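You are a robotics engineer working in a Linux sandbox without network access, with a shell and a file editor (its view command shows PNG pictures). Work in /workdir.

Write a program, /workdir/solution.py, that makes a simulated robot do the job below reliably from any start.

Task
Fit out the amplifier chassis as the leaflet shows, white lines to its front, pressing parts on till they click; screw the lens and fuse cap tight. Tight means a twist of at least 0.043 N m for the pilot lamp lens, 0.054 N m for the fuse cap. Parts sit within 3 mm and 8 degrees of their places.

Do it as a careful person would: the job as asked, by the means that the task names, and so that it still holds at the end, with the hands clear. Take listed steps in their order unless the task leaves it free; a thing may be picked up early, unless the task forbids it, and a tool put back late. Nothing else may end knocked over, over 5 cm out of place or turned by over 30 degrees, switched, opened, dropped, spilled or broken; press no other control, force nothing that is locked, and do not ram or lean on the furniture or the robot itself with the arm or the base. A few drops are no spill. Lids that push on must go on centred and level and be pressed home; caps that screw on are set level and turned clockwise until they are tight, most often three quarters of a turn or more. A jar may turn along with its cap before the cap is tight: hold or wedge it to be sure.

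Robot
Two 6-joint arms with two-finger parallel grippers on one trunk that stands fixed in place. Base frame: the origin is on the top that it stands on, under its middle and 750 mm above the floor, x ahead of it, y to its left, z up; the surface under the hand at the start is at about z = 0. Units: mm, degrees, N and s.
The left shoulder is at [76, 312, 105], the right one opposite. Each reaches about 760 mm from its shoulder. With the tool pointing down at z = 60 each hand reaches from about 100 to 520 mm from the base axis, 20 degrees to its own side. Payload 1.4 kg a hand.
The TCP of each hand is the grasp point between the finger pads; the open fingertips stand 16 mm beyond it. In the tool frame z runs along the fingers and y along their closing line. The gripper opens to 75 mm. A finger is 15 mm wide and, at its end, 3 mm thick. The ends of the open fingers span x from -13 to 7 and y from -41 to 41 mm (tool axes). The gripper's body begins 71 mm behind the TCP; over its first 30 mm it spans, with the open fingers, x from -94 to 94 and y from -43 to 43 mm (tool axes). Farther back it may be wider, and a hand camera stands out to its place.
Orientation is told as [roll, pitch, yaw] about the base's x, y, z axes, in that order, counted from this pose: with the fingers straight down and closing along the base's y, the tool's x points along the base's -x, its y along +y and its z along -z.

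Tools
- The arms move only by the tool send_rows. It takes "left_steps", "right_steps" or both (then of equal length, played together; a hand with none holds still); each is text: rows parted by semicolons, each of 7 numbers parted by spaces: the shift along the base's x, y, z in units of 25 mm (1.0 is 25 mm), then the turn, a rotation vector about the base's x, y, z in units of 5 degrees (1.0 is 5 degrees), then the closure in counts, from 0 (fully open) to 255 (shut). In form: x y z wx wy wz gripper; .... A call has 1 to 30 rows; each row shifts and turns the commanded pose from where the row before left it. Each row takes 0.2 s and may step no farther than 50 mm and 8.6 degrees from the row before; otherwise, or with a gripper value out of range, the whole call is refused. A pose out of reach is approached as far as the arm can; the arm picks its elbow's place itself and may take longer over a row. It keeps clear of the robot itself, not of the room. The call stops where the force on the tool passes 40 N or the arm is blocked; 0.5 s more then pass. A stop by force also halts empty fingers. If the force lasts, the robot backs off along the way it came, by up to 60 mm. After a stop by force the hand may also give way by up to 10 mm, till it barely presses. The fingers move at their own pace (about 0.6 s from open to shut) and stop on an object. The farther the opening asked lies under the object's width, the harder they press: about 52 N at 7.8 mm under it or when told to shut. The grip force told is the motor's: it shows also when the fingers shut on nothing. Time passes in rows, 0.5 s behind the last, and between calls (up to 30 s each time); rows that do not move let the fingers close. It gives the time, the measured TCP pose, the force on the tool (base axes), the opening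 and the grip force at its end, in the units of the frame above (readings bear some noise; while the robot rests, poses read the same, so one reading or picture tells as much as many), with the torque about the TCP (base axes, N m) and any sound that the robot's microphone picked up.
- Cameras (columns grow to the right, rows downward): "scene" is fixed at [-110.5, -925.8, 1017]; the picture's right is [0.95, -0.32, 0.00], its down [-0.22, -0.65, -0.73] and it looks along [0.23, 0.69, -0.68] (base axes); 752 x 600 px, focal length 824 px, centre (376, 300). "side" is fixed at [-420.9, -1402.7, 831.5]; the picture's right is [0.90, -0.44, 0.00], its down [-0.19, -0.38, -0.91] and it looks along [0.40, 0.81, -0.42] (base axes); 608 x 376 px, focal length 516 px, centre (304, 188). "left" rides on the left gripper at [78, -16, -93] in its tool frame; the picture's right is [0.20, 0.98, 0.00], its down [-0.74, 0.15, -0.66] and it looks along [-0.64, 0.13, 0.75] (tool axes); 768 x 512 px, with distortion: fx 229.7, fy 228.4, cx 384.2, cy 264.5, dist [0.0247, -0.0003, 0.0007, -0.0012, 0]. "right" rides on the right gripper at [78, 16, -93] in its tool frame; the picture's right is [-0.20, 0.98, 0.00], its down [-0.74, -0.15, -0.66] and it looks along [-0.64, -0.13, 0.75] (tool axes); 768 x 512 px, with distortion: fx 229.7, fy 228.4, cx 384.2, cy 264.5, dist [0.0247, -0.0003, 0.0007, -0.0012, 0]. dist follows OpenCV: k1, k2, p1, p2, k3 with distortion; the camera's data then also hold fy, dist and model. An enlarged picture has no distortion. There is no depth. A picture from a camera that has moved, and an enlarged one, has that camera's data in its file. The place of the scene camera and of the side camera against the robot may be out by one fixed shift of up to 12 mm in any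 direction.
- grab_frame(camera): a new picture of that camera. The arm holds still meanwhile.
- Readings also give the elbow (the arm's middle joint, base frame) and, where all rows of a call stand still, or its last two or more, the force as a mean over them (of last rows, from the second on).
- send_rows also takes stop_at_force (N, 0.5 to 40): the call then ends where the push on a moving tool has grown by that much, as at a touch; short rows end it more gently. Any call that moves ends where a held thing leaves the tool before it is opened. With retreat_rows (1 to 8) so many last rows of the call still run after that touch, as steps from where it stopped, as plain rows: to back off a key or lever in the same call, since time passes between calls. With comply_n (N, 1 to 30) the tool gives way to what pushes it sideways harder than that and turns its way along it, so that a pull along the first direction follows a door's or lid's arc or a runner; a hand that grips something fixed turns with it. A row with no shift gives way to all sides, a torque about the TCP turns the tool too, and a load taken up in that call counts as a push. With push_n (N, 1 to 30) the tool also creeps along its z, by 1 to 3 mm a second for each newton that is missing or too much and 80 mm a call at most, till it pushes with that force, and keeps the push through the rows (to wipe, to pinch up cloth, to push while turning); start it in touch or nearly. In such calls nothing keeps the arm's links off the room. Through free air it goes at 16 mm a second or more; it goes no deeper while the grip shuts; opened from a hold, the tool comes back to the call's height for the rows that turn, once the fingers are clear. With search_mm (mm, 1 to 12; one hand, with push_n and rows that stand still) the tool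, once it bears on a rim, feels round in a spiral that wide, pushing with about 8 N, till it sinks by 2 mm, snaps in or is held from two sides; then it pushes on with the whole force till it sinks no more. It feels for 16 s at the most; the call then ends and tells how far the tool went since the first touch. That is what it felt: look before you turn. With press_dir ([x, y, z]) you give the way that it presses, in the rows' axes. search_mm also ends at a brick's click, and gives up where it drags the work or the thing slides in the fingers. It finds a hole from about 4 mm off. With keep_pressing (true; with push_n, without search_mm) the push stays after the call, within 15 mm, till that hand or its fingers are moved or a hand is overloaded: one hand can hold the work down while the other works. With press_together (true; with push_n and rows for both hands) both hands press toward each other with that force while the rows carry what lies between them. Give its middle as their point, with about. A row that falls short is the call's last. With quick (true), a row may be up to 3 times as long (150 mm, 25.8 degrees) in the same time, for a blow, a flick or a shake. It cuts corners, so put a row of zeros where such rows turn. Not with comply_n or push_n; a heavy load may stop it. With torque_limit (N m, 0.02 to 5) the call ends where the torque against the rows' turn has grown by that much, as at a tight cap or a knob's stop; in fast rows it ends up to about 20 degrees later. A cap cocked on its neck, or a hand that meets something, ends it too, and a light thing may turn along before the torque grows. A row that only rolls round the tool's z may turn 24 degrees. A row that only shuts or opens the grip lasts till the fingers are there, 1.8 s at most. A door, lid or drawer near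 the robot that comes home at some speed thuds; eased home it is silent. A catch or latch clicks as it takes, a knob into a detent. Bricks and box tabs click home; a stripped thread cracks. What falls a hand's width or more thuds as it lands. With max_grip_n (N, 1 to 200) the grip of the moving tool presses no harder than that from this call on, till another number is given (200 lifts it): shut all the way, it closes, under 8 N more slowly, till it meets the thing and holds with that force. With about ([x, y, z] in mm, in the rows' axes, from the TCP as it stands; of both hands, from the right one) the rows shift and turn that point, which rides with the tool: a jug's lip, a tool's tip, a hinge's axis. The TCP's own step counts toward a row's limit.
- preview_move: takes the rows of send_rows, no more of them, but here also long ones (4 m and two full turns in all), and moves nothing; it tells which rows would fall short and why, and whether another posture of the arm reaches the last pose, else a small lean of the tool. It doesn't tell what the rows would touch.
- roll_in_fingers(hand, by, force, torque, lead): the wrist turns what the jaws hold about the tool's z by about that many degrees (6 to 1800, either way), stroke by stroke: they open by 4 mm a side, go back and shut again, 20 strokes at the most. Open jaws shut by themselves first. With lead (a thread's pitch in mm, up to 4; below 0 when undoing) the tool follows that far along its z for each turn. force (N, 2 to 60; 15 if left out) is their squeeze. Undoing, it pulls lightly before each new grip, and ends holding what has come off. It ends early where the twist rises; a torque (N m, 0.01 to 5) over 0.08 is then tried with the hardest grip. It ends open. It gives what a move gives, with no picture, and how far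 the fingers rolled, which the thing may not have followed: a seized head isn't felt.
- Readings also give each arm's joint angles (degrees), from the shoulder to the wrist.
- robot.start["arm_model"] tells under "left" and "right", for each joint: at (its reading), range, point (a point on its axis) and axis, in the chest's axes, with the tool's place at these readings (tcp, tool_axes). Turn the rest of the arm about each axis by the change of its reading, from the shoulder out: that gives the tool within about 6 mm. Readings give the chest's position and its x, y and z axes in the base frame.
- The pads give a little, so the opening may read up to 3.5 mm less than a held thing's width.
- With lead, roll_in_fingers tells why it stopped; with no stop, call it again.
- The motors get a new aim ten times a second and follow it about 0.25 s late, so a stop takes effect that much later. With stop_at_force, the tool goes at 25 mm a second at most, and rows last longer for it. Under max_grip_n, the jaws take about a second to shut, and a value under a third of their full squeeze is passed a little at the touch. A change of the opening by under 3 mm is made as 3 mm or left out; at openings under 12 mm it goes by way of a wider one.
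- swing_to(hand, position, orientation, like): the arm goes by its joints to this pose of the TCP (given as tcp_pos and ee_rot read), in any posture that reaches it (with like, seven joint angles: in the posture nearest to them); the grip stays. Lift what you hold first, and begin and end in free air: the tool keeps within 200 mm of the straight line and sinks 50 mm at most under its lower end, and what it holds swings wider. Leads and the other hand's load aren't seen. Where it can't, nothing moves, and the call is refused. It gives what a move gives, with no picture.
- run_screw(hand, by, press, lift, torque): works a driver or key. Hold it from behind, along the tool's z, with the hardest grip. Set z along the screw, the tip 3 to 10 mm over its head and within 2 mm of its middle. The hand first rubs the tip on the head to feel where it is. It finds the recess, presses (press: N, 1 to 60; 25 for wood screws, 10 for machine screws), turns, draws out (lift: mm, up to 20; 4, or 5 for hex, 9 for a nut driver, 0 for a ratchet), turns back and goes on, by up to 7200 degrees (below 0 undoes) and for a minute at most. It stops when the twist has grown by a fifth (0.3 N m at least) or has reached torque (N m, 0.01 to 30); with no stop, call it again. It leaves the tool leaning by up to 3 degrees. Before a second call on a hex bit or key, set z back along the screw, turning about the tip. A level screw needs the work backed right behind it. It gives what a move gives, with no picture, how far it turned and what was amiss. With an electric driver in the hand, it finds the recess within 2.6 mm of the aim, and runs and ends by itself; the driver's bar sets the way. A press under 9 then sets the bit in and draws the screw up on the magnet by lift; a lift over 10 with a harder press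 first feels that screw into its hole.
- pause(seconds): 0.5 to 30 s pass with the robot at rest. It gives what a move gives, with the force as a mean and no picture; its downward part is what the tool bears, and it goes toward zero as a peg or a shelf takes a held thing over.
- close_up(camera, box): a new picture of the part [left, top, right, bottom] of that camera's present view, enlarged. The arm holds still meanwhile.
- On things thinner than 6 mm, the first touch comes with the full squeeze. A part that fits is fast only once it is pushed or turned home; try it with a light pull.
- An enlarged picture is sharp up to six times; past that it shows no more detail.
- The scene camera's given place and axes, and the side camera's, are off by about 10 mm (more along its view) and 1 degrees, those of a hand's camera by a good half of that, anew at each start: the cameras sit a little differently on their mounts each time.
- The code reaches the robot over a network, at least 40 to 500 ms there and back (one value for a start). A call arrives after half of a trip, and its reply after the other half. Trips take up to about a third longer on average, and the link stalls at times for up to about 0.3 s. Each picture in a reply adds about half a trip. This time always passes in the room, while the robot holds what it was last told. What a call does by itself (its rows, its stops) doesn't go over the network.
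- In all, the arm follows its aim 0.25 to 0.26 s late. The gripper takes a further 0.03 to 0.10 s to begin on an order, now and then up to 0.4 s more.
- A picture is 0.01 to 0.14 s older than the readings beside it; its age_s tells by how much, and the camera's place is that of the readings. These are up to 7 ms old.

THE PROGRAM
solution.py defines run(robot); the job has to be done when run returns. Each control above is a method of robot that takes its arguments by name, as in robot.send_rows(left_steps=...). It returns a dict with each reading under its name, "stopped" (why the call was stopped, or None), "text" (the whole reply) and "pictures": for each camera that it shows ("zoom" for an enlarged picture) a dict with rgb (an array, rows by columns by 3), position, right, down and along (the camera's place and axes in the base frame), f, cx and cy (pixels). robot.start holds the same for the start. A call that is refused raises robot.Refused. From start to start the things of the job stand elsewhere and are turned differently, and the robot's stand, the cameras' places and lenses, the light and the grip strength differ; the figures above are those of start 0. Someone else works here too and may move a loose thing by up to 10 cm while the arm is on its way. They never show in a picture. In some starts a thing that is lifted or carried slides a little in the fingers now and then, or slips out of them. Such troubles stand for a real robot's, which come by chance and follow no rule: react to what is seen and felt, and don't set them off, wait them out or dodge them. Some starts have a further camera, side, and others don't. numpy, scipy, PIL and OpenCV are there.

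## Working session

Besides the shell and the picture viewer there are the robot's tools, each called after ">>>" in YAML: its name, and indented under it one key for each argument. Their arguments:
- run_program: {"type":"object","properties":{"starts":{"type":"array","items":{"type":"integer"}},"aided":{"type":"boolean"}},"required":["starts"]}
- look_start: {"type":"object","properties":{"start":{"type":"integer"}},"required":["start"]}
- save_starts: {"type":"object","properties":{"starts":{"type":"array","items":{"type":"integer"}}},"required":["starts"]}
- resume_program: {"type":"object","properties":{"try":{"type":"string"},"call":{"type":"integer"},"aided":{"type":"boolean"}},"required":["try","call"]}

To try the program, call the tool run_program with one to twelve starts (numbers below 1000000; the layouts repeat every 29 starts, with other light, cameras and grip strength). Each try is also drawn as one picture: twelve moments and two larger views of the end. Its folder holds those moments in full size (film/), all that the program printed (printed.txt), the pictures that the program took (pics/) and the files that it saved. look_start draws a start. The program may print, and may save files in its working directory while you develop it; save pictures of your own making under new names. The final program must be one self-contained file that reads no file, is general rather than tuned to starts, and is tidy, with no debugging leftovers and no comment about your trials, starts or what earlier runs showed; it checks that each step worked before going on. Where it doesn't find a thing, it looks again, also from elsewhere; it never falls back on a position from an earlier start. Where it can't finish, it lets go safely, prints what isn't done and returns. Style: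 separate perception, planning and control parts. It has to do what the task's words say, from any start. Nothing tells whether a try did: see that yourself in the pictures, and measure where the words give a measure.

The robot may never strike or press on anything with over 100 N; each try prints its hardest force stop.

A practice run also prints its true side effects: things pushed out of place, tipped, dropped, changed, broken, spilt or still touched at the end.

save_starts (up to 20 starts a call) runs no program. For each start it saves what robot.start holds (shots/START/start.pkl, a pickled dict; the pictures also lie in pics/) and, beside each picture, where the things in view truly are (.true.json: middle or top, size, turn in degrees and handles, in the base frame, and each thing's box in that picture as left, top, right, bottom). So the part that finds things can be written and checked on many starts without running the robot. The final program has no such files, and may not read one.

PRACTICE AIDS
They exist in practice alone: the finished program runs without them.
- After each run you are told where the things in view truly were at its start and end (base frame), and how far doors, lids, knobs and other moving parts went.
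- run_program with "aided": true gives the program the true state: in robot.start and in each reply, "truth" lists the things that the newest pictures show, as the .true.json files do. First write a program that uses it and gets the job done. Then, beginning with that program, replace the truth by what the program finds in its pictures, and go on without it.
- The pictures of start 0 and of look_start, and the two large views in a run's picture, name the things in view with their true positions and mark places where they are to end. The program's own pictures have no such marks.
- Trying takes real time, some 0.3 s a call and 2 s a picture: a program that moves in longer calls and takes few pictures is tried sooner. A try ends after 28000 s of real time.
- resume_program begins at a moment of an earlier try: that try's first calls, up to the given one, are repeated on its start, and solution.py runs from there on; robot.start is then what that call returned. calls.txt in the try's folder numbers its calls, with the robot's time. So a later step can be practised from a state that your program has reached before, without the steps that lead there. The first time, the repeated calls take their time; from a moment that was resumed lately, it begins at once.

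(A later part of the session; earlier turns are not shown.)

```bash
cd /workdir; cat src/g_moves.py src/f_paths.py
```

```text
# ======================================================================================
# Planning: the next move for a part. It goes to its seat if one hold suits both ends. Else it
# is stood upright where a hand can take it from above, or first laid down where that can be done.
# All costs are in the same units, of which one more move costs MOVE.
# ======================================================================================

MOVE = 12.0
ROLL = 9.0  # how far a part may roll when it is laid down
SPINS = np.arange(0, 360, 15)
TURNS = np.array([pose(rot(EZ * angle)) for angle in SPINS])
SUMS = (np.arange(len(SPINS))[:, None] + np.arange(len(SPINS))) % len(SPINS)


def grips_at(spin, lean, height, deep, aside):
    """Poses of the tool in a part's frame: it leans from the part's axis, and the axis at this
    height passes so deep beyond the TCP and so far aside from it."""
    grips = np.tile(np.eye(4), (len(spin), 1, 1))
    grips[:, :3, :3] = Rotation.from_euler("ZY", np.column_stack([spin, lean]), degrees=True).as_matrix() @ TOOL_DOWN
    grips[:, :3, 3] = np.outer(height, EZ) + np.einsum("nij,nj->ni", grips[:, :3, :3], np.column_stack([1 + 0 * deep, aside, -deep]))
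    return grips


class Holds:
    """Ways to hold a kind of part, short of a turn round its axis.

    For each: the tool's pose in the part's frame, how far it leans from the axis, the gap and a
    cost, which is infinite if the pads would not bear."""

    def __init__(self, kind, grips):
        heights = np.arange(0.25, kind.length, 0.5)
        x, _, z = np.einsum("nji,nhj->inh", grips[:, :3, :3], np.outer(heights, EZ) - grips[:, None, :3, 3])
        radii, nearby = (kind.girth(heights) * ((z < 16 + spare) & (x < 7 + spare) & (x > finger_edge(z) - spare)) for spare in (0, 2.5))
        touched = (radii > radii.max(1, keepdims=True) - 0.5) & (radii > 0)
        count = np.maximum(touched.sum(1), 1)
        deep = np.where(touched, z, 16).min(1)
        self.grips, self.gaps = grips, 2 * radii.max(1)
        self.leans = np.round(np.degrees(np.arccos(np.clip(-grips[:, 2, 2], -1, 1))))
        self.costs = 60 / np.minimum(count, 50) + 5 * (self.gaps < 1.4 * kind.radius) + 4 * (2 * nearby.max(1) > self.gaps + 1)
        self.costs += (self.leans > 30) * (np.abs(touched @ heights / count - kind.length / 2) / 25 + 0.15 * np.maximum(deep - 6, 0))
        self.costs[(count < 8) | (z.min(1) < -48) | (deep > 13.2) | (np.where(touched, z, -99).max(1) < 4)] = np.inf


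@functools.lru_cache(maxsize=None)
def usual_grips(kind):
    rows = []
    for lean in [0] + [sign * lean for lean in (12, 25, 40, 50, 57, 66, 78, 90, 105, 120, 135) for sign in (1, -1)]:
        step = 7.0 if kind.length > 35 else 3.0 if abs(lean) > 30 else 1.5
        rows += [(0, lean, height, deep, 0) for height in np.arange(kind.length - 2, 2, -step) for deep in (11, 6.5)[:1 + (abs(lean) > 30)]]
    grips = grips_at(*np.array(rows).T)
    return grips[np.isfinite(Holds(kind, grips).costs)]


def way_back(kind, grip):
    """How far the tool has to draw back from a grip for its fingertips to be well off the part."""
    if angle_between(grip[:3, 2], -EZ) > 30:
        return 38.0
    return kind.length - grip[2, 3] + 16 + 8


class Move:
    """An arm takes a part with the tool at grip, in the part's frame, and brings it to the pose place."""

    def __init__(self, cost, arm=None, part=None, grip=None, gap=0.0, opening=0.0, place=None):
        self.cost, self.arm, self.part, self.grip = cost, arm, part, grip
        self.gap, self.opening, self.place, self.seated = gap, opening, place, False

    def tool_at_end(self, held):
        """The tool's pose that brings the part to its place, if the part has the pose held in the tool frame."""
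        R = self.place[:3, :3]
        if not (self.seated and self.part.kind.line):
            comes = (self.place @ self.grip @ held)[:3, :3]
            R = align(comes[:, 2], R[:, 2]) @ comes
        return pose(R, self.place[:3, 3]) @ inv(held)


def cheapest(moves):
    return min(moves, key=lambda move: move.cost, default=Move(np.inf))


class Planner:
    """Plans for one part and its seat. rooms holds what each arm has to keep clear of.

    whim spreads the costs at random, so that a move that has failed need not be chosen again."""

    def __init__(self, rooms, ground, part, seat, whim, random, spare=12.0):
        self.rooms, self.ground, self.part, self.seat, self.kind = rooms, ground, part, seat, part.kind
        self.opening, self.whim, self.random = 2 * part.kind.radius + spare, whim, random
        self.holds, self.takes = Holds(part.kind, usual_grips(part.kind)), {}
        straight = np.flatnonzero(self.holds.leans <= (0 if seat.lead else 12 if seat.pressed else 25 if part.tilt < 30 else 66))
        self.fits = {arm: self._fits(arm, straight) for arm in rooms}
        self.least_fit = min(fit.min(initial=3 * MOVE) for _, fit in self.fits.values())

    def room_for_hand(self, arm, tools):
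        """For poses of the open hand: how far the joints keep from their limits, and the hand from the room."""
        margin = arm.kinematics.margin(arm.model.rough_joints(tools))
        groups = hand_groups(round(self.opening), round(2 * self.kind.radius - 1), arm.kinematics.sign_of_side)
        clear = np.full(margin.shape, -99.0)
        clear[margin > 0] = self.rooms[arm].least_distance(tools[margin > 0], groups, 6.0)
        return margin, clear

    def _strain(self, arm, tools, among):
        """The cost of having the open hand at each of these poses; infinite where it cannot be."""
        tools, strain = tools[among], np.full(among.shape, np.inf)
        margin, clear = self.room_for_hand(arm, tools)
        stretch = np.maximum(np.linalg.norm(tools[:, :2, 3] - arm.foot[:2], axis=1) - 380, 0)
        ease = 0.25 * np.maximum(13 - margin, 0) + (stretch / 60) ** 2 + np.arccos(np.clip(-tools[:, 2, 2], -1, 1))
        strain[among] = np.where((margin > 5) & (clear > 0.7), 3 / (np.abs(clear) + 0.7) - 0.45, np.inf) + ease
        return strain

    def _table(self, arm, T, chosen, rise=25.0):
        """The costs of the chosen holds (rows) at each turn (columns) on the part at a pose.

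        The hand also has to rise from there and to draw back along its fingers."""
        tools = T @ TURNS @ self.holds.grips[chosen, None]
        back, raised = tools.copy(), tools.copy()
        back[..., 3] -= tools[..., 2] * np.array([way_back(self.kind, grip) for grip in self.holds.grips[chosen]])[:, None, None]
        raised[..., 2, 3] += rise
        margin = np.minimum(*[arm.kinematics.margin(arm.model.rough_joints(poses)) for poses in (back, raised)])
        table = self._strain(arm, tools, margin > 4) + 0.2 * np.maximum(9 - margin, 0)
        return table + 0.3 * self._strain(arm, back, np.isfinite(table)) + self.whim * self.random.random(table.shape)

    def _fits(self, arm, chosen):
        """The holds with which an arm can seat the part, and their costs."""
        seat = self.seat
        table = self._table(arm, seat.pose(seat.home), chosen, seat.clear + 7 - seat.home)
        table += (self.holds.costs + self.holds.leans / 8)[chosen, None]
        if seat.lead:
            beside = [[np.roll(np.isfinite(table), way * step, 1) for step in range(1, 17)] for way in (1, -1)]
            sweep = 15 * np.cumprod(beside, 1).sum((0, 1))
            table += np.where(sweep < 60, np.inf, 1200 / np.maximum(sweep, 1) - 5)
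        elif self.kind.pins[0] and self.kind.line:
            table += 1.5 * (np.abs(wrap(SPINS - 180)) > 50)
        best = np.argsort(table.min(1))[:10]
        best = best[np.isfinite(table[best].min(1))]
        return chosen[best], table[best]

    def _takes(self, arm):
        """The costs of all holds on the part where it is."""
        if arm not in self.takes:
            self.takes[arm] = self._table(arm, self.part.T, np.arange(len(self.holds.costs))) + self.holds.costs[:, None]
        return self.takes[arm]

    def can_be_taken(self):
        return any(np.isfinite(self._takes(arm)).any() for arm in self.rooms)

    def take_only_by(self, offers):
        """Lets the part be taken by these (arm, grip, cost) alone."""
        first = len(self.holds.grips)
        self.holds = Holds(self.kind, np.array([*self.holds.grips] + [grip for _, grip, _ in offers]))
        self.takes = {arm: np.full((len(self.holds.grips), len(SPINS)), np.inf) for arm in self.rooms}
        for row, (arm, _, cost) in enumerate(offers, first):
            self.takes[arm][row, 0] = cost
        return self

    def reach_in(self):
        """For a part that none of the usual holds can get at: seeks the clearest grips between and beside them."""
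        low, high = vec(-180, -135, 2, 8, -4), vec(180, 135, self.kind.length - 2, 13, 4)
        offers = []
        for arm in self.rooms:
            guesses = self.random.uniform(low, high, (12000, 5))
            for step in range(7):
                holds = Holds(self.kind, grips_at(*guesses.T)) if step else None
                tools = self.part.T @ grips_at(*guesses.T)
                margin, clear = self.room_for_hand(arm, tools)
                back = np.minimum(*self.room_for_hand(arm, tools @ pose(p=-30 * EZ))) if step else margin
                costs = -3 * np.minimum(np.minimum(clear, margin - 6), back - 3) + (holds.costs if step else 0)
                best = np.argsort(costs)[:40 if step else 150]
                found = [(arm, grips_at(*guesses[i:i + 1].T)[0], costs[i] + 18) for i in best[:6] if clear[i] > -0.5 and min(margin[i], back[i]) > 0]
                spread = self.random.normal(size=(500, 5)) * (8, 8, 4, 1.5, 1.5) * 0.7 ** step
                guesses = np.concatenate([guesses[best], np.clip(guesses[self.random.choice(best, 500)] + spread, low, high)])
            offers += found
        return self.take_only_by(offers)

    def _move(self, arm, chosen, table, T, future):
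        """The best move to the pose T, or to a turn of it, with the future costs of each turn."""
        if not len(chosen):
            return Move(np.inf)
        total = self._takes(arm)[chosen, :, None] + table[:, SUMS] + future
        row, spin, turn = np.unravel_index(total.argmin(), total.shape)
        hold = chosen[row]
        return Move(total.min(), arm, self.part, TURNS[spin] @ self.holds.grips[hold], self.holds.gaps[hold],
                    self.opening, T @ TURNS[turn])

    def _best_takes(self, arm, count):
        """The cheapest holds on the part where it is, of as many different leans as may be."""
        costs, leans = self._takes(arm).min(1), self.holds.leans
        rank = costs + 0.5 * np.sum((leans == leans[:, None]) & (costs < costs[:, None]), 1)
        best = np.argsort(rank)[:count]
        return best[np.isfinite(costs[best])]

    def to_seat(self):
        if self.part.line_hidden:
            return Move(np.inf)
        turns = np.where(SPINS == 0, 0.0, np.inf if self.kind.line else 0.0)
        move = cheapest(self._move(arm, *self.fits[arm], self.seat.pose(self.seat.home), turns) for arm in self.rooms)
        move.seated = True
        return move

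    def _onward(self, spot):
        """For the part upright at a spot, at each turn: the cost of getting it to its seat from there."""
        costs = np.full(len(SPINS), self.least_fit + 2 * MOVE + norm(spot - self.seat.place) / 25)
        for arm, (chosen, fit) in self.fits.items():
            if len(chosen):
                table = self._table(arm, pose(p=spot), chosen)
                costs = np.minimum(costs, (fit[:, :, None] + table[:, SUMS]).min((0, 1)))
        if not self.kind.line:
            return np.full(len(SPINS), MOVE + costs.min())
        return MOVE + ndimage.gaussian_filter1d(costs, 1 if self.part.line_seen else 2.5, mode="wrap")

    def _spots(self, arm, size, count, along=0 * EX):
        """Free, flat places of this radius in an arm's reach, drawn out both ways along a vector.

        The best come first, each with a cost."""
        spots = np.stack(np.meshgrid(np.arange(-170, 131, 15.0), np.arange(-500, 521, 15.0), [0.0]), -1).reshape(-1, 3)
        spots[:, 2] = self.ground.under(spots)
        ends = [0 * along, along, -along] if along.any() else [along]
        around = self.ground.under(spots[:, None] + np.array([end + (size + 4) * level(a) for end in ends for a in range(0, 360, 30)]))
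        spots = spots[np.all(around == spots[:, 2:], 1) & np.isin(spots[:, 2], (0, MAT_TOP, CHASSIS_TOP))]
        out = np.linalg.norm(spots - arm.foot, axis=1)
        spots = spots[(out > 150) & (out < 480)]
        room = self.rooms[arm]
        beside = np.array([s.T[2, 3] + s.half[2] for s in room.solids]) > spots[:, 2:] + 1
        free = np.min([np.where(beside, room.distances(spots + end + 12 * EZ), np.inf).min(1) for end in ends], 0) - size
        costs = 0.05 * np.maximum(35 - free, 0) + 1.2 * (spots[:, 2] == 0) + 4 * (spots[:, 2] == CHASSIS_TOP)
        costs += np.linalg.norm(spots - self.part.middle, axis=1) / 250 + np.linalg.norm(spots - self.seat.place, axis=1) / 400
        picked = []
        for i in np.argsort(costs)[free[np.argsort(costs)] > 9]:
            if len(picked) < count and all(norm(spots[i] - spot) > 40 for spot, _ in picked):
                picked.append((spots[i], costs[i]))
        return picked

    def upright(self):
        best = Move(np.inf)
        for arm in self.rooms:
            chosen = self._best_takes(arm, 28)
            least = self._takes(arm).min() + MOVE + self.least_fit
            for spot, cost in self._spots(arm, self.kind.radius, 50) if len(chosen) else []:
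                if np.isfinite(best.cost) and cost + least > best.cost - 0.8:
                    break
                table = self._table(arm, pose(p=spot), chosen)
                if np.isfinite(table).any():
                    best = cheapest([best, self._move(arm, chosen, table, pose(p=spot), self._onward(spot) + cost)])
        return best

    def _raisings(self, arm):
        """The holds with which an arm can best stand the part up, and the costs of that."""
        holds = self.holds
        leaning = np.flatnonzero((holds.leans >= 50) & (holds.leans <= 57))
        leaning = leaning[np.argsort(holds.costs[leaning])][:24]
        costs = [self._table(arm, pose(p=spot), leaning).min(1) + cost for spot, cost in self._spots(arm, self.kind.radius, 20)]
        costs = np.min(costs, 0, initial=2 * MOVE) + holds.costs[leaning]
        best = np.argsort(costs)[:8]
        return leaning[best], costs[best]

    def laid_down(self):
        """The best move that leaves the part lying in a new way, so that an arm can stand it up even if it rolls."""
        kind, best = self.kind, Move(np.inf)
        raisings = {arm: self._raisings(arm) for arm in self.rooms}
        for arm, angle in itertools.product(self.rooms, range(0, 360, 30)):
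            chosen, along = self._best_takes(arm, 12), level(angle) * (kind.length - kind.radius) / 2
            for spot, cost in self._spots(arm, kind.radius + ROLL / 2, 12, along) if len(chosen) else []:
                T = placed(kind, spot + kind.radius * EZ, along, EZ).T
                if any(pose_gap(T, was)[0] < 30 and angle_between(along, was[:3, 2]) < 25 for was in self.part.history + [self.part.T]):
                    continue
                move = self._move(arm, chosen, self._table(arm, T, chosen), T, 2.5 * MOVE + cost)
                if move.cost < best.cost - 2:
                    rolled = [shifted(T, aside * level(angle + 90)) for aside in (-ROLL, ROLL)]
                    move.cost += min([2 * MOVE] + [max((self._table(raiser, at, holds).min(1) + costs).min() for at in rolled)
                                                   for raiser, (holds, costs) in raisings.items()])
                    best = cheapest([best, move])
        return best


def next_move(planners, steps=(Planner.to_seat, Planner.upright, Planner.laid_down)):
    """The best move of the first sort that any of these planners finds."""
    for step in steps:
        move = cheapest(step(planner) for planner in planners)
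        if np.isfinite(move.cost):
            return move
    return None


# ======================================================================================
# Planning: the arm's shape, clear paths and places to look from
# ======================================================================================

OPEN = 75.0


def finger_edge(z):
    """The x of a finger's sloping edge; its straight edge is at x = 7 and its tip at z = 16."""
    return np.interp(z, (-50, -40, -20, 0, 8, 16), (-95, -68, -44, -24, -13, -8))


@functools.lru_cache(maxsize=None)
def hand_balls(gap, side):
    """Balls (x, y, z, radius in the tool frame) that fill the fingers, the gripper and its camera."""
    balls = []
    for z in (15.5, 10, 4, -3, -11, -20, -30, -41, -53):
        r = np.interp(z, (-55, -30, -10, 0, 7, 16), (22, 13, 8, 5.5, 4.4, 3)) / 2
        far = finger_edge(z)
        for x in np.linspace(7 - r, far + r, 1 + math.ceil((7 - far - 2 * r) / max(5, 1.6 * r))):
            balls += [(x, s * (gap / 2 + r), z, r) for s in (1, -1)]
    wide = max(45, gap / 2 + 25) - 12
    balls += [(x, y, -77, 12.5) for x in np.linspace(-83, -5, 5) for y in np.linspace(-wide, wide, 6)]
    balls += [(-44, 0, z, 31) for z in (-105, -130, -155, -178)]
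    balls += [(-15 + 93 * t, -16 * side * t, -118, 10) for t in np.linspace(0, 1, 7)]
    return np.array(balls + [(88, -16 * side, -103, 20)], float)


@functools.lru_cache(maxsize=None)
def hand_groups(gap, closed_gap, side):
    """The hand's balls, its closed fingertips and the wrist in groups of neighbours.

    The balls are made the larger the farther they are from the fingertips."""
    closed = hand_balls(closed_gap, side)
    balls = np.concatenate([hand_balls(gap, side), closed[closed[:, 2] > 0], [(-44, 0, -225, 42)]])
    balls[:, 3] += 0.03 * np.maximum(np.hypot(balls[:, 0], balls[:, 2] - 8) - 15, 0)
    groups = [balls]
    while len(groups) < 16:
        group = groups.pop(int(np.argmax([np.ptp(g[:, :3], axis=0).max() * len(g) ** 0.5 for g in groups])))
        along = group[:, np.ptp(group[:, :3], axis=0).argmax()]
        groups += [group[along <= along.mean()], group[along > along.mean()]]
    return np.array([np.resize(group, (max(map(len, groups)), 4)) for group in groups])


class Clearance:
    """How far an arm, with its fingers at a gap and a load (balls in the tool frame), keeps from a room."""

    LEVERS = np.radians(vec(430, 430, 380, 260, 190, 110))

    def __init__(self, model, room, gap, load=None):
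        self.model, self.room = model, room
        self.balls = hand_balls(round(gap), model.kinematics.sign_of_side)
        if load is not None:
            self.balls = np.concatenate([self.balls, load])

    def of_hand(self, T):
        return float((self.room.distances(apply(T, self.balls[:, :3])).min(1) - self.balls[:, 3]).min())

    def of_arm(self, q):
        (shoulder, elbow, wrist, root), T = self.model.chain(q)
        links = np.concatenate([np.linspace(elbow, wrist, 7), [(wrist + root) / 2]])
        clear = self.room.distances(np.concatenate([apply(T, self.balls[:, :3]), links])).min(1)
        clear -= np.concatenate([self.balls[:, 3], np.full(len(links), 38.0)])
        return float(min(clear.min(), 3.5 * self.model.kinematics.folding_margin(q), (root - shoulder) @ level(q[0]) - 45))

    def travel(self, a, b):
        """About the farthest that any point of the hand goes between two postures."""
        return norm((b - a) * self.LEVERS)


def plan_path(clearance, start, goal, margin=16.0):
    """Postures from start to goal, clear of the room between each and the next; None if none are found.

    Close to either end the path may come as near to things as that end does."""
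    ends = [(q, min(clearance.of_arm(q) - 1.0, margin)) for q in (start, goal)]

    def spare(q):
        wanted = min([margin] + [clear + 0.2 * clearance.travel(q, end) for end, clear in ends])
        return clearance.of_arm(q) - wanted

    def reach(a, b):
        """How much of the way from a to b is free."""
        length, done = clearance.travel(a, b), 0.0
        room = spare(a)
        while done < length:
            ahead = min(length, done + max(7.0, 0.8 * room))
            room = spare(a + (b - a) * ahead / length)
            if room < 0:
                return done / length
            done = ahead
        return 1.0

    if reach(start, goal) == 1.0:
        return [start, goal]
    random = np.random.default_rng(0)
    kinematics = clearance.model.kinematics
    low = np.maximum(np.minimum(start, goal) - (25, 35, 45, 50, 30, 50), kinematics.low + 5)
    high = np.minimum(np.maximum(start, goal) + (25, 12, 20, 20, 30, 50), kinematics.high - 5)
    trees = [[[start]], [[goal]]]
    ceiling = max(kinematics.forward(start)[2, 3], kinematics.forward(goal)[2, 3], 140.0) + 40
    for attempt in range(500):
        target, tips = min(random.uniform(low, high, (8, 6)), key=lambda q: max(kinematics.forward(q)[2, 3], ceiling + attempt / 2)), []
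        for tree in trees[::1 if attempt % 2 else -1]:
            branch = min(tree, key=lambda path: clearance.travel(path[-1], target))
            share = reach(branch[-1], target)
            if share == 0:
                break
            target = branch[-1] + (target - branch[-1]) * (share if share == 1 else 0.85 * share)
            tree.append(branch + [target])
            tips.append(share)
        if len(tips) == 2 and tips[1] == 1.0:
            return shorten(trees[0][-1] + trees[1][-1][-2::-1], clearance, reach, random)
    return None


def shorten(path, clearance, reach, random):
    """Drops corners of a path and draws the others in, as far as it stays clear."""
    for attempt in range(12):
        i = 1
        while i < len(path) - 1:
            before, corner, after = path[i - 1:i + 2]
            if attempt % 4 == 0 and reach(before, after) == 1.0:
                del path[i]
                continue
            middle = before + (after - before) * random.uniform(0.2, 0.8)
            drawn = corner + (middle - corner) * random.uniform(0.0, 0.7, 6)
            if reach(before, drawn) == 1.0 and reach(drawn, after) == 1.0:
                path[i] = drawn
            i += 1
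    return path


def way_clear(clearance, q):
    """Where the tool gets farthest from things by a short straight move, without first coming nearer to them."""
    model, kinematics = clearance.model, clearance.model.kinematics
    tool, start = model.tool(q), clearance.of_arm(q)
    best, merit = tool, min(start, 18.0)
    for main in (-tool[:3, 2], EZ):
        for way in [main] + [unit(main + aside * level(a)) for aside in (0.35, 1.0, 4.0) for a in range(0, 360, 45)]:
            for far in range(5, 76, 5):
                T = shifted(tool, far * way)
                posture = model.joints(T)
                if kinematics.margin(posture) < min(kinematics.margin(q), 1.0) or clearance.of_arm(posture) < min(start, 4.0) - 1.2:
                    break
                worth = min(clearance.of_arm(posture), 18.0) - far / 40 - 2 * norm(way - main)
                best, merit = max((best, merit), (T, worth), key=lambda option: option[1])
    return best


def way_out(clearance, tool, part, rise=25.0):
    """The tool's poses that lift a part it has just gripped, drawing it out sideways first if that is clearer."""
    if part.tilt < 60:
        return [shifted(tool, rise * part.axis)]

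    def squeeze(aside):
        steps = [aside * share for share in (0.3, 0.6, 1)] + [aside + rise * share * EZ for share in (0.2, 0.5, 1)]
        return sum(max(0.0, 1.5 - clearance.of_hand(shifted(tool, step))) for step in steps) + norm(aside) / 20

    aside = min([0 * EZ] + [far * level(a) + 0.5 * EZ for far in (5, 12, 25, 38, 50) for a in range(0, 360, 30)], key=squeeze)
    return [shifted(tool, aside), shifted(tool, aside + rise * EZ)]


def tool_turns(tilts, yaw_step):
    """Orientations of the tool: pointing down or leaning by these angles, at every heading."""
    leans = [rot(level(a) * tilt) for tilt in tilts for a in range(0, 360, 45 if tilt else 360)]
    return np.array([lean @ rot(EZ * yaw) @ TOOL_DOWN for lean in leans for yaw in range(0, 360, yaw_step)])


LOOKING_TURNS = tool_turns((0, 10, 20, 30, 42), 15)


def viewpoint(clearance, now, eye, target, margin=22.0, heading_wanted=None):
    """A clear posture, close to the present one, with the camera at eye and the target well in its picture."""
    model = clearance.model
    lens = vec(CAMERA_AT[0], -16 * model.kinematics.sign_of_side, CAMERA_AT[2])
    way = unit(target - eye) @ LOOKING_TURNS
    down = np.degrees(np.arctan2(-way[:, 0], way[:, 2]))
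    across = np.degrees(np.arcsin(way[:, 1]))
    off_centre = np.hypot((down - 14) / 9, across / 22)
    poses = np.array([pose(R, eye - R @ lens) for R in LOOKING_TURNS[off_centre < 1]]).reshape(-1, 4, 4)
    postures = model.rough_joints(poses)
    cost = np.linalg.norm((postures - now) * clearance.LEVERS, axis=1) + 110 * off_centre[off_centre < 1]
    if heading_wanted is not None:
        cost += 8 * np.abs(wrap(np.degrees(np.arctan2(-poses[:, 1, 0], -poses[:, 0, 0])) - heading_wanted))
    reached = model.kinematics.margin(postures) > 5
    return next((q for q in postures[reached][np.argsort(cost[reached])][:40] if clearance.of_arm(q) > margin), None)
```

```bash
cd /workdir; cat dev/ed.py dev/rv.py dev/t49.py dev/t47.py b.sh l.sh exp/x1.py; ls runs | tail -30
```

```text
def sub(path, old, new, count=1):
    s=open(path).read(); assert s.count(old)>=1, (path, old)
    if count==1: assert s.count(old)==1, ('many',path,old)
    open(path,'w').write(s.replace(old,new))
def between(path, a, b, new):
    s=open(path).read(); i=s.index(a); j=s.index(b,i) if b else len(s)
    open(path,'w').write(s[:i]+new+s[j:])
A1,A2,A3,B,C,D,E,F,G,H,I,J=['/workdir/src/'+n+'.py' for n in 'a1_geometry a2_bench a3_parts b_view c_register d_scan e_find f_paths g_moves h_arm i_cell j_job'.split()]
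HH='/workdir/exp/h.py'
exec(open('/workdir/dev/lib.py').read())
KN={k.name:k for k in KINDS}
def rundir(r,s): return f'/workdir/runs/{r:03d}_start{s}'
@functools.lru_cache(maxsize=2)
def load(r,s):
    f=open(rundir(r,s)+'/views.pkl','rb'); V={}
    while True:
        try: d=pickle.load(f)
        except (EOFError,pickle.UnpicklingError): break
        if d['tag']=='result': V[d['n']]['result']=Part(KN[d['kind']],d['T'])
        else: d['start']=s; V[d['n']]=d
    return V
def parts_of(d):
    P=[]
    for n,T,l,f in d['parts']:
        p=Part(KN[n],T); p.line_seen,p.fitted=l,f; P.append(p)
    return P
def scan_from(d,without='same'):
    v=thaw(d); P=parts_of(d); w=d['without'] if without=='same' else without
    fy=300*(1 if d['arm']=='left' else -1)-CY[d['start']%29]
    room=Room(floors()+fixtures()+furniture()+[leaflet_solid(leaflet_pose(150,20,0)),block((-251,-147,fy-118,fy+118),35),post(vec(-199,fy,130),58)]+[so for i,p in enumerate(P) if i!=w and not (callable(w) and w(p)) for so in p.solids()])
    return Scan(v,room,norm(v.eye-d['target']))
def truths(d): return [dict(t,p=vec(*t['centre'])-(259.3,CY[d['start']%29],0)) for t in d['truth'] if 'centre' in t]
def label(im,s,c=(0,255,255)): cv2.putText(im,str(s),(2,12),0,0.42,c); return im
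def sheet(ims,cols,path):
    h,w=ims[0].shape[:2]; ims=[cv2.resize(i,(w,h)) for i in ims]; ims+= [np.zeros_like(ims[0])]*(-len(ims)%cols)
    cv2.imwrite(path,np.vstack([np.hstack(ims[i:i+cols]) for i in range(0,len(ims),cols)]))
R27=[147,148,149,152,153,155,156,157,159,163,164,165]
exec(open('/workdir/dev/rv.py').read())
ims=[]
for s,n in [(148,70),(149,30),(149,42),(149,67),(155,32),(155,61),(156,34),(156,54),(156,75),(156,78),(159,38),(159,47),(159,69),(159,87),(159,94),(163,45),(164,31),(164,36),(164,66),(164,77),(165,47),(165,59),(147,67),(155,85)]:
    d=load(27,s)[n]; r=d['result']; v=thaw(d)
    t=min([t for t in truths(d) if t['name'].startswith(NAMES[r.kind])],key=lambda t:norm(t['p']-r.middle))
    q=placed(r.kind,t['p'],EZ if t['tilt']<30 else r.axis)
    size=256; m=v.project(q.middle); rr=(q.kind.length/2+12)*v.f[0]/max(20,(q.middle-v.eye)@v.T[:3,2]); k=size/2/rr
    im=crop(v,q,size,True); draw_part(im,v,r,(0,0,255),k,m-rr)
    ims.append(label(im,f'{s} #{n} t{t["tilt"]} est{r.tilt:.0f} lean{angle_between(v.tool[:3,2],-r.axis):.0f}'))
sheet(ims,6,'v/a.png')
exec(open('/workdir/dev/rv.py').read())
ims=[]; R={}
def fit(part,scan):
    for sh,sp in ((1,1.2),(2,0.5)):
        d=best_guess(lambda s:scan.evidence(FUSE,part.middle+s,np.tile(EZ,(len(s),1)),sh)[0]-np.sum(s*s,1),np.diag(vec(sp,sp,sp/3)),150,3,60)[0]; part=Part(FUSE,shifted(part.T,d))
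    return part
for s in R27:
    V=load(27,s); where='stand'
    for n,d in V.items():
        t=[t for t in truths(d) if t['name']=='mains fuse']
        if t: where='stand' if norm(t[0]['p']-(-42,247,25))<4 else 'holder' if norm(t[0]['p']-(-59,-160,75))<4 else 'else'
        v=thaw(d); sc=None
        for name,p in (('stand',placed(FUSE,vec(-42.3,247.1,25),EZ)),('holder',placed(FUSE,vec(-59,-160,75),EZ))):
            if v.shows(p.middle,30) and norm(v.eye-p.middle)<270 and len(R.get((name,where==name),[]))<(R27.index(s)+1)*8:
                sc=sc or scan_from(d,lambda q:q.kind is FUSE)
                q=fit(p,sc); e=[sc.evidence(FUSE,q.middle[None],EZ[None],k) for k in (1,2)]
                if e[0][2][0]>15: R.setdefault((name,where==name),[]).append((e[0][0][0]/(e[0][2][0]+25),e[1][0][0]/(e[1][2][0]+25),e[0][2][0],angle_between(v.eye-p.middle,EZ),*(q.middle-p.middle),s,n))
for k,r in R.items():
    r=np.array(r); print(k,len(r)); print(np.percentile(r[:,:7],[0,10,50,90,100],axis=0)); print(r[np.argsort(r[:,1]*(1 if k[1] else -1))[:4]])
#!/bin/sh
# ./b.sh NAME: src + logging harness + exp/NAME.py ; ./b.sh alone: the deliverable
if [ -z "$1" ]; then cat src/*.py > solution.py; else cat src/*.py exp/h.py exp/$1.py > solution.py; fi; python -c "import ast;ast.parse(open('solution.py').read())"
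#!/bin/sh
# ./l.sh RUN START [from] [to] [width]
grep -v "joints allow a turn" runs/$1_start$2/log.txt | grep -v "^ *[0-9]* *[0-9]*      [a-z]* .* sc[0-9]*$" | cut -c1-${5:-170} | sed -n "${3:-1},${4:-9999}p"
SUBSETS=[[0,1,2],[4,5,7,8],[10,11,12],[13,14,15,16]]
023_start17
023_start46
023_start75
024_start120
024_start123
024_start141
024_start29
024_start36
024_start41
024_start65
024_start70
024_start76
024_start87
024_start94
024_start99
025_start0
025_start1
026_start0
027_start147
027_start148
027_start149
027_start152
027_start153
027_start155
027_start156
027_start157
027_start159
027_start163
027_start164
027_start165
```

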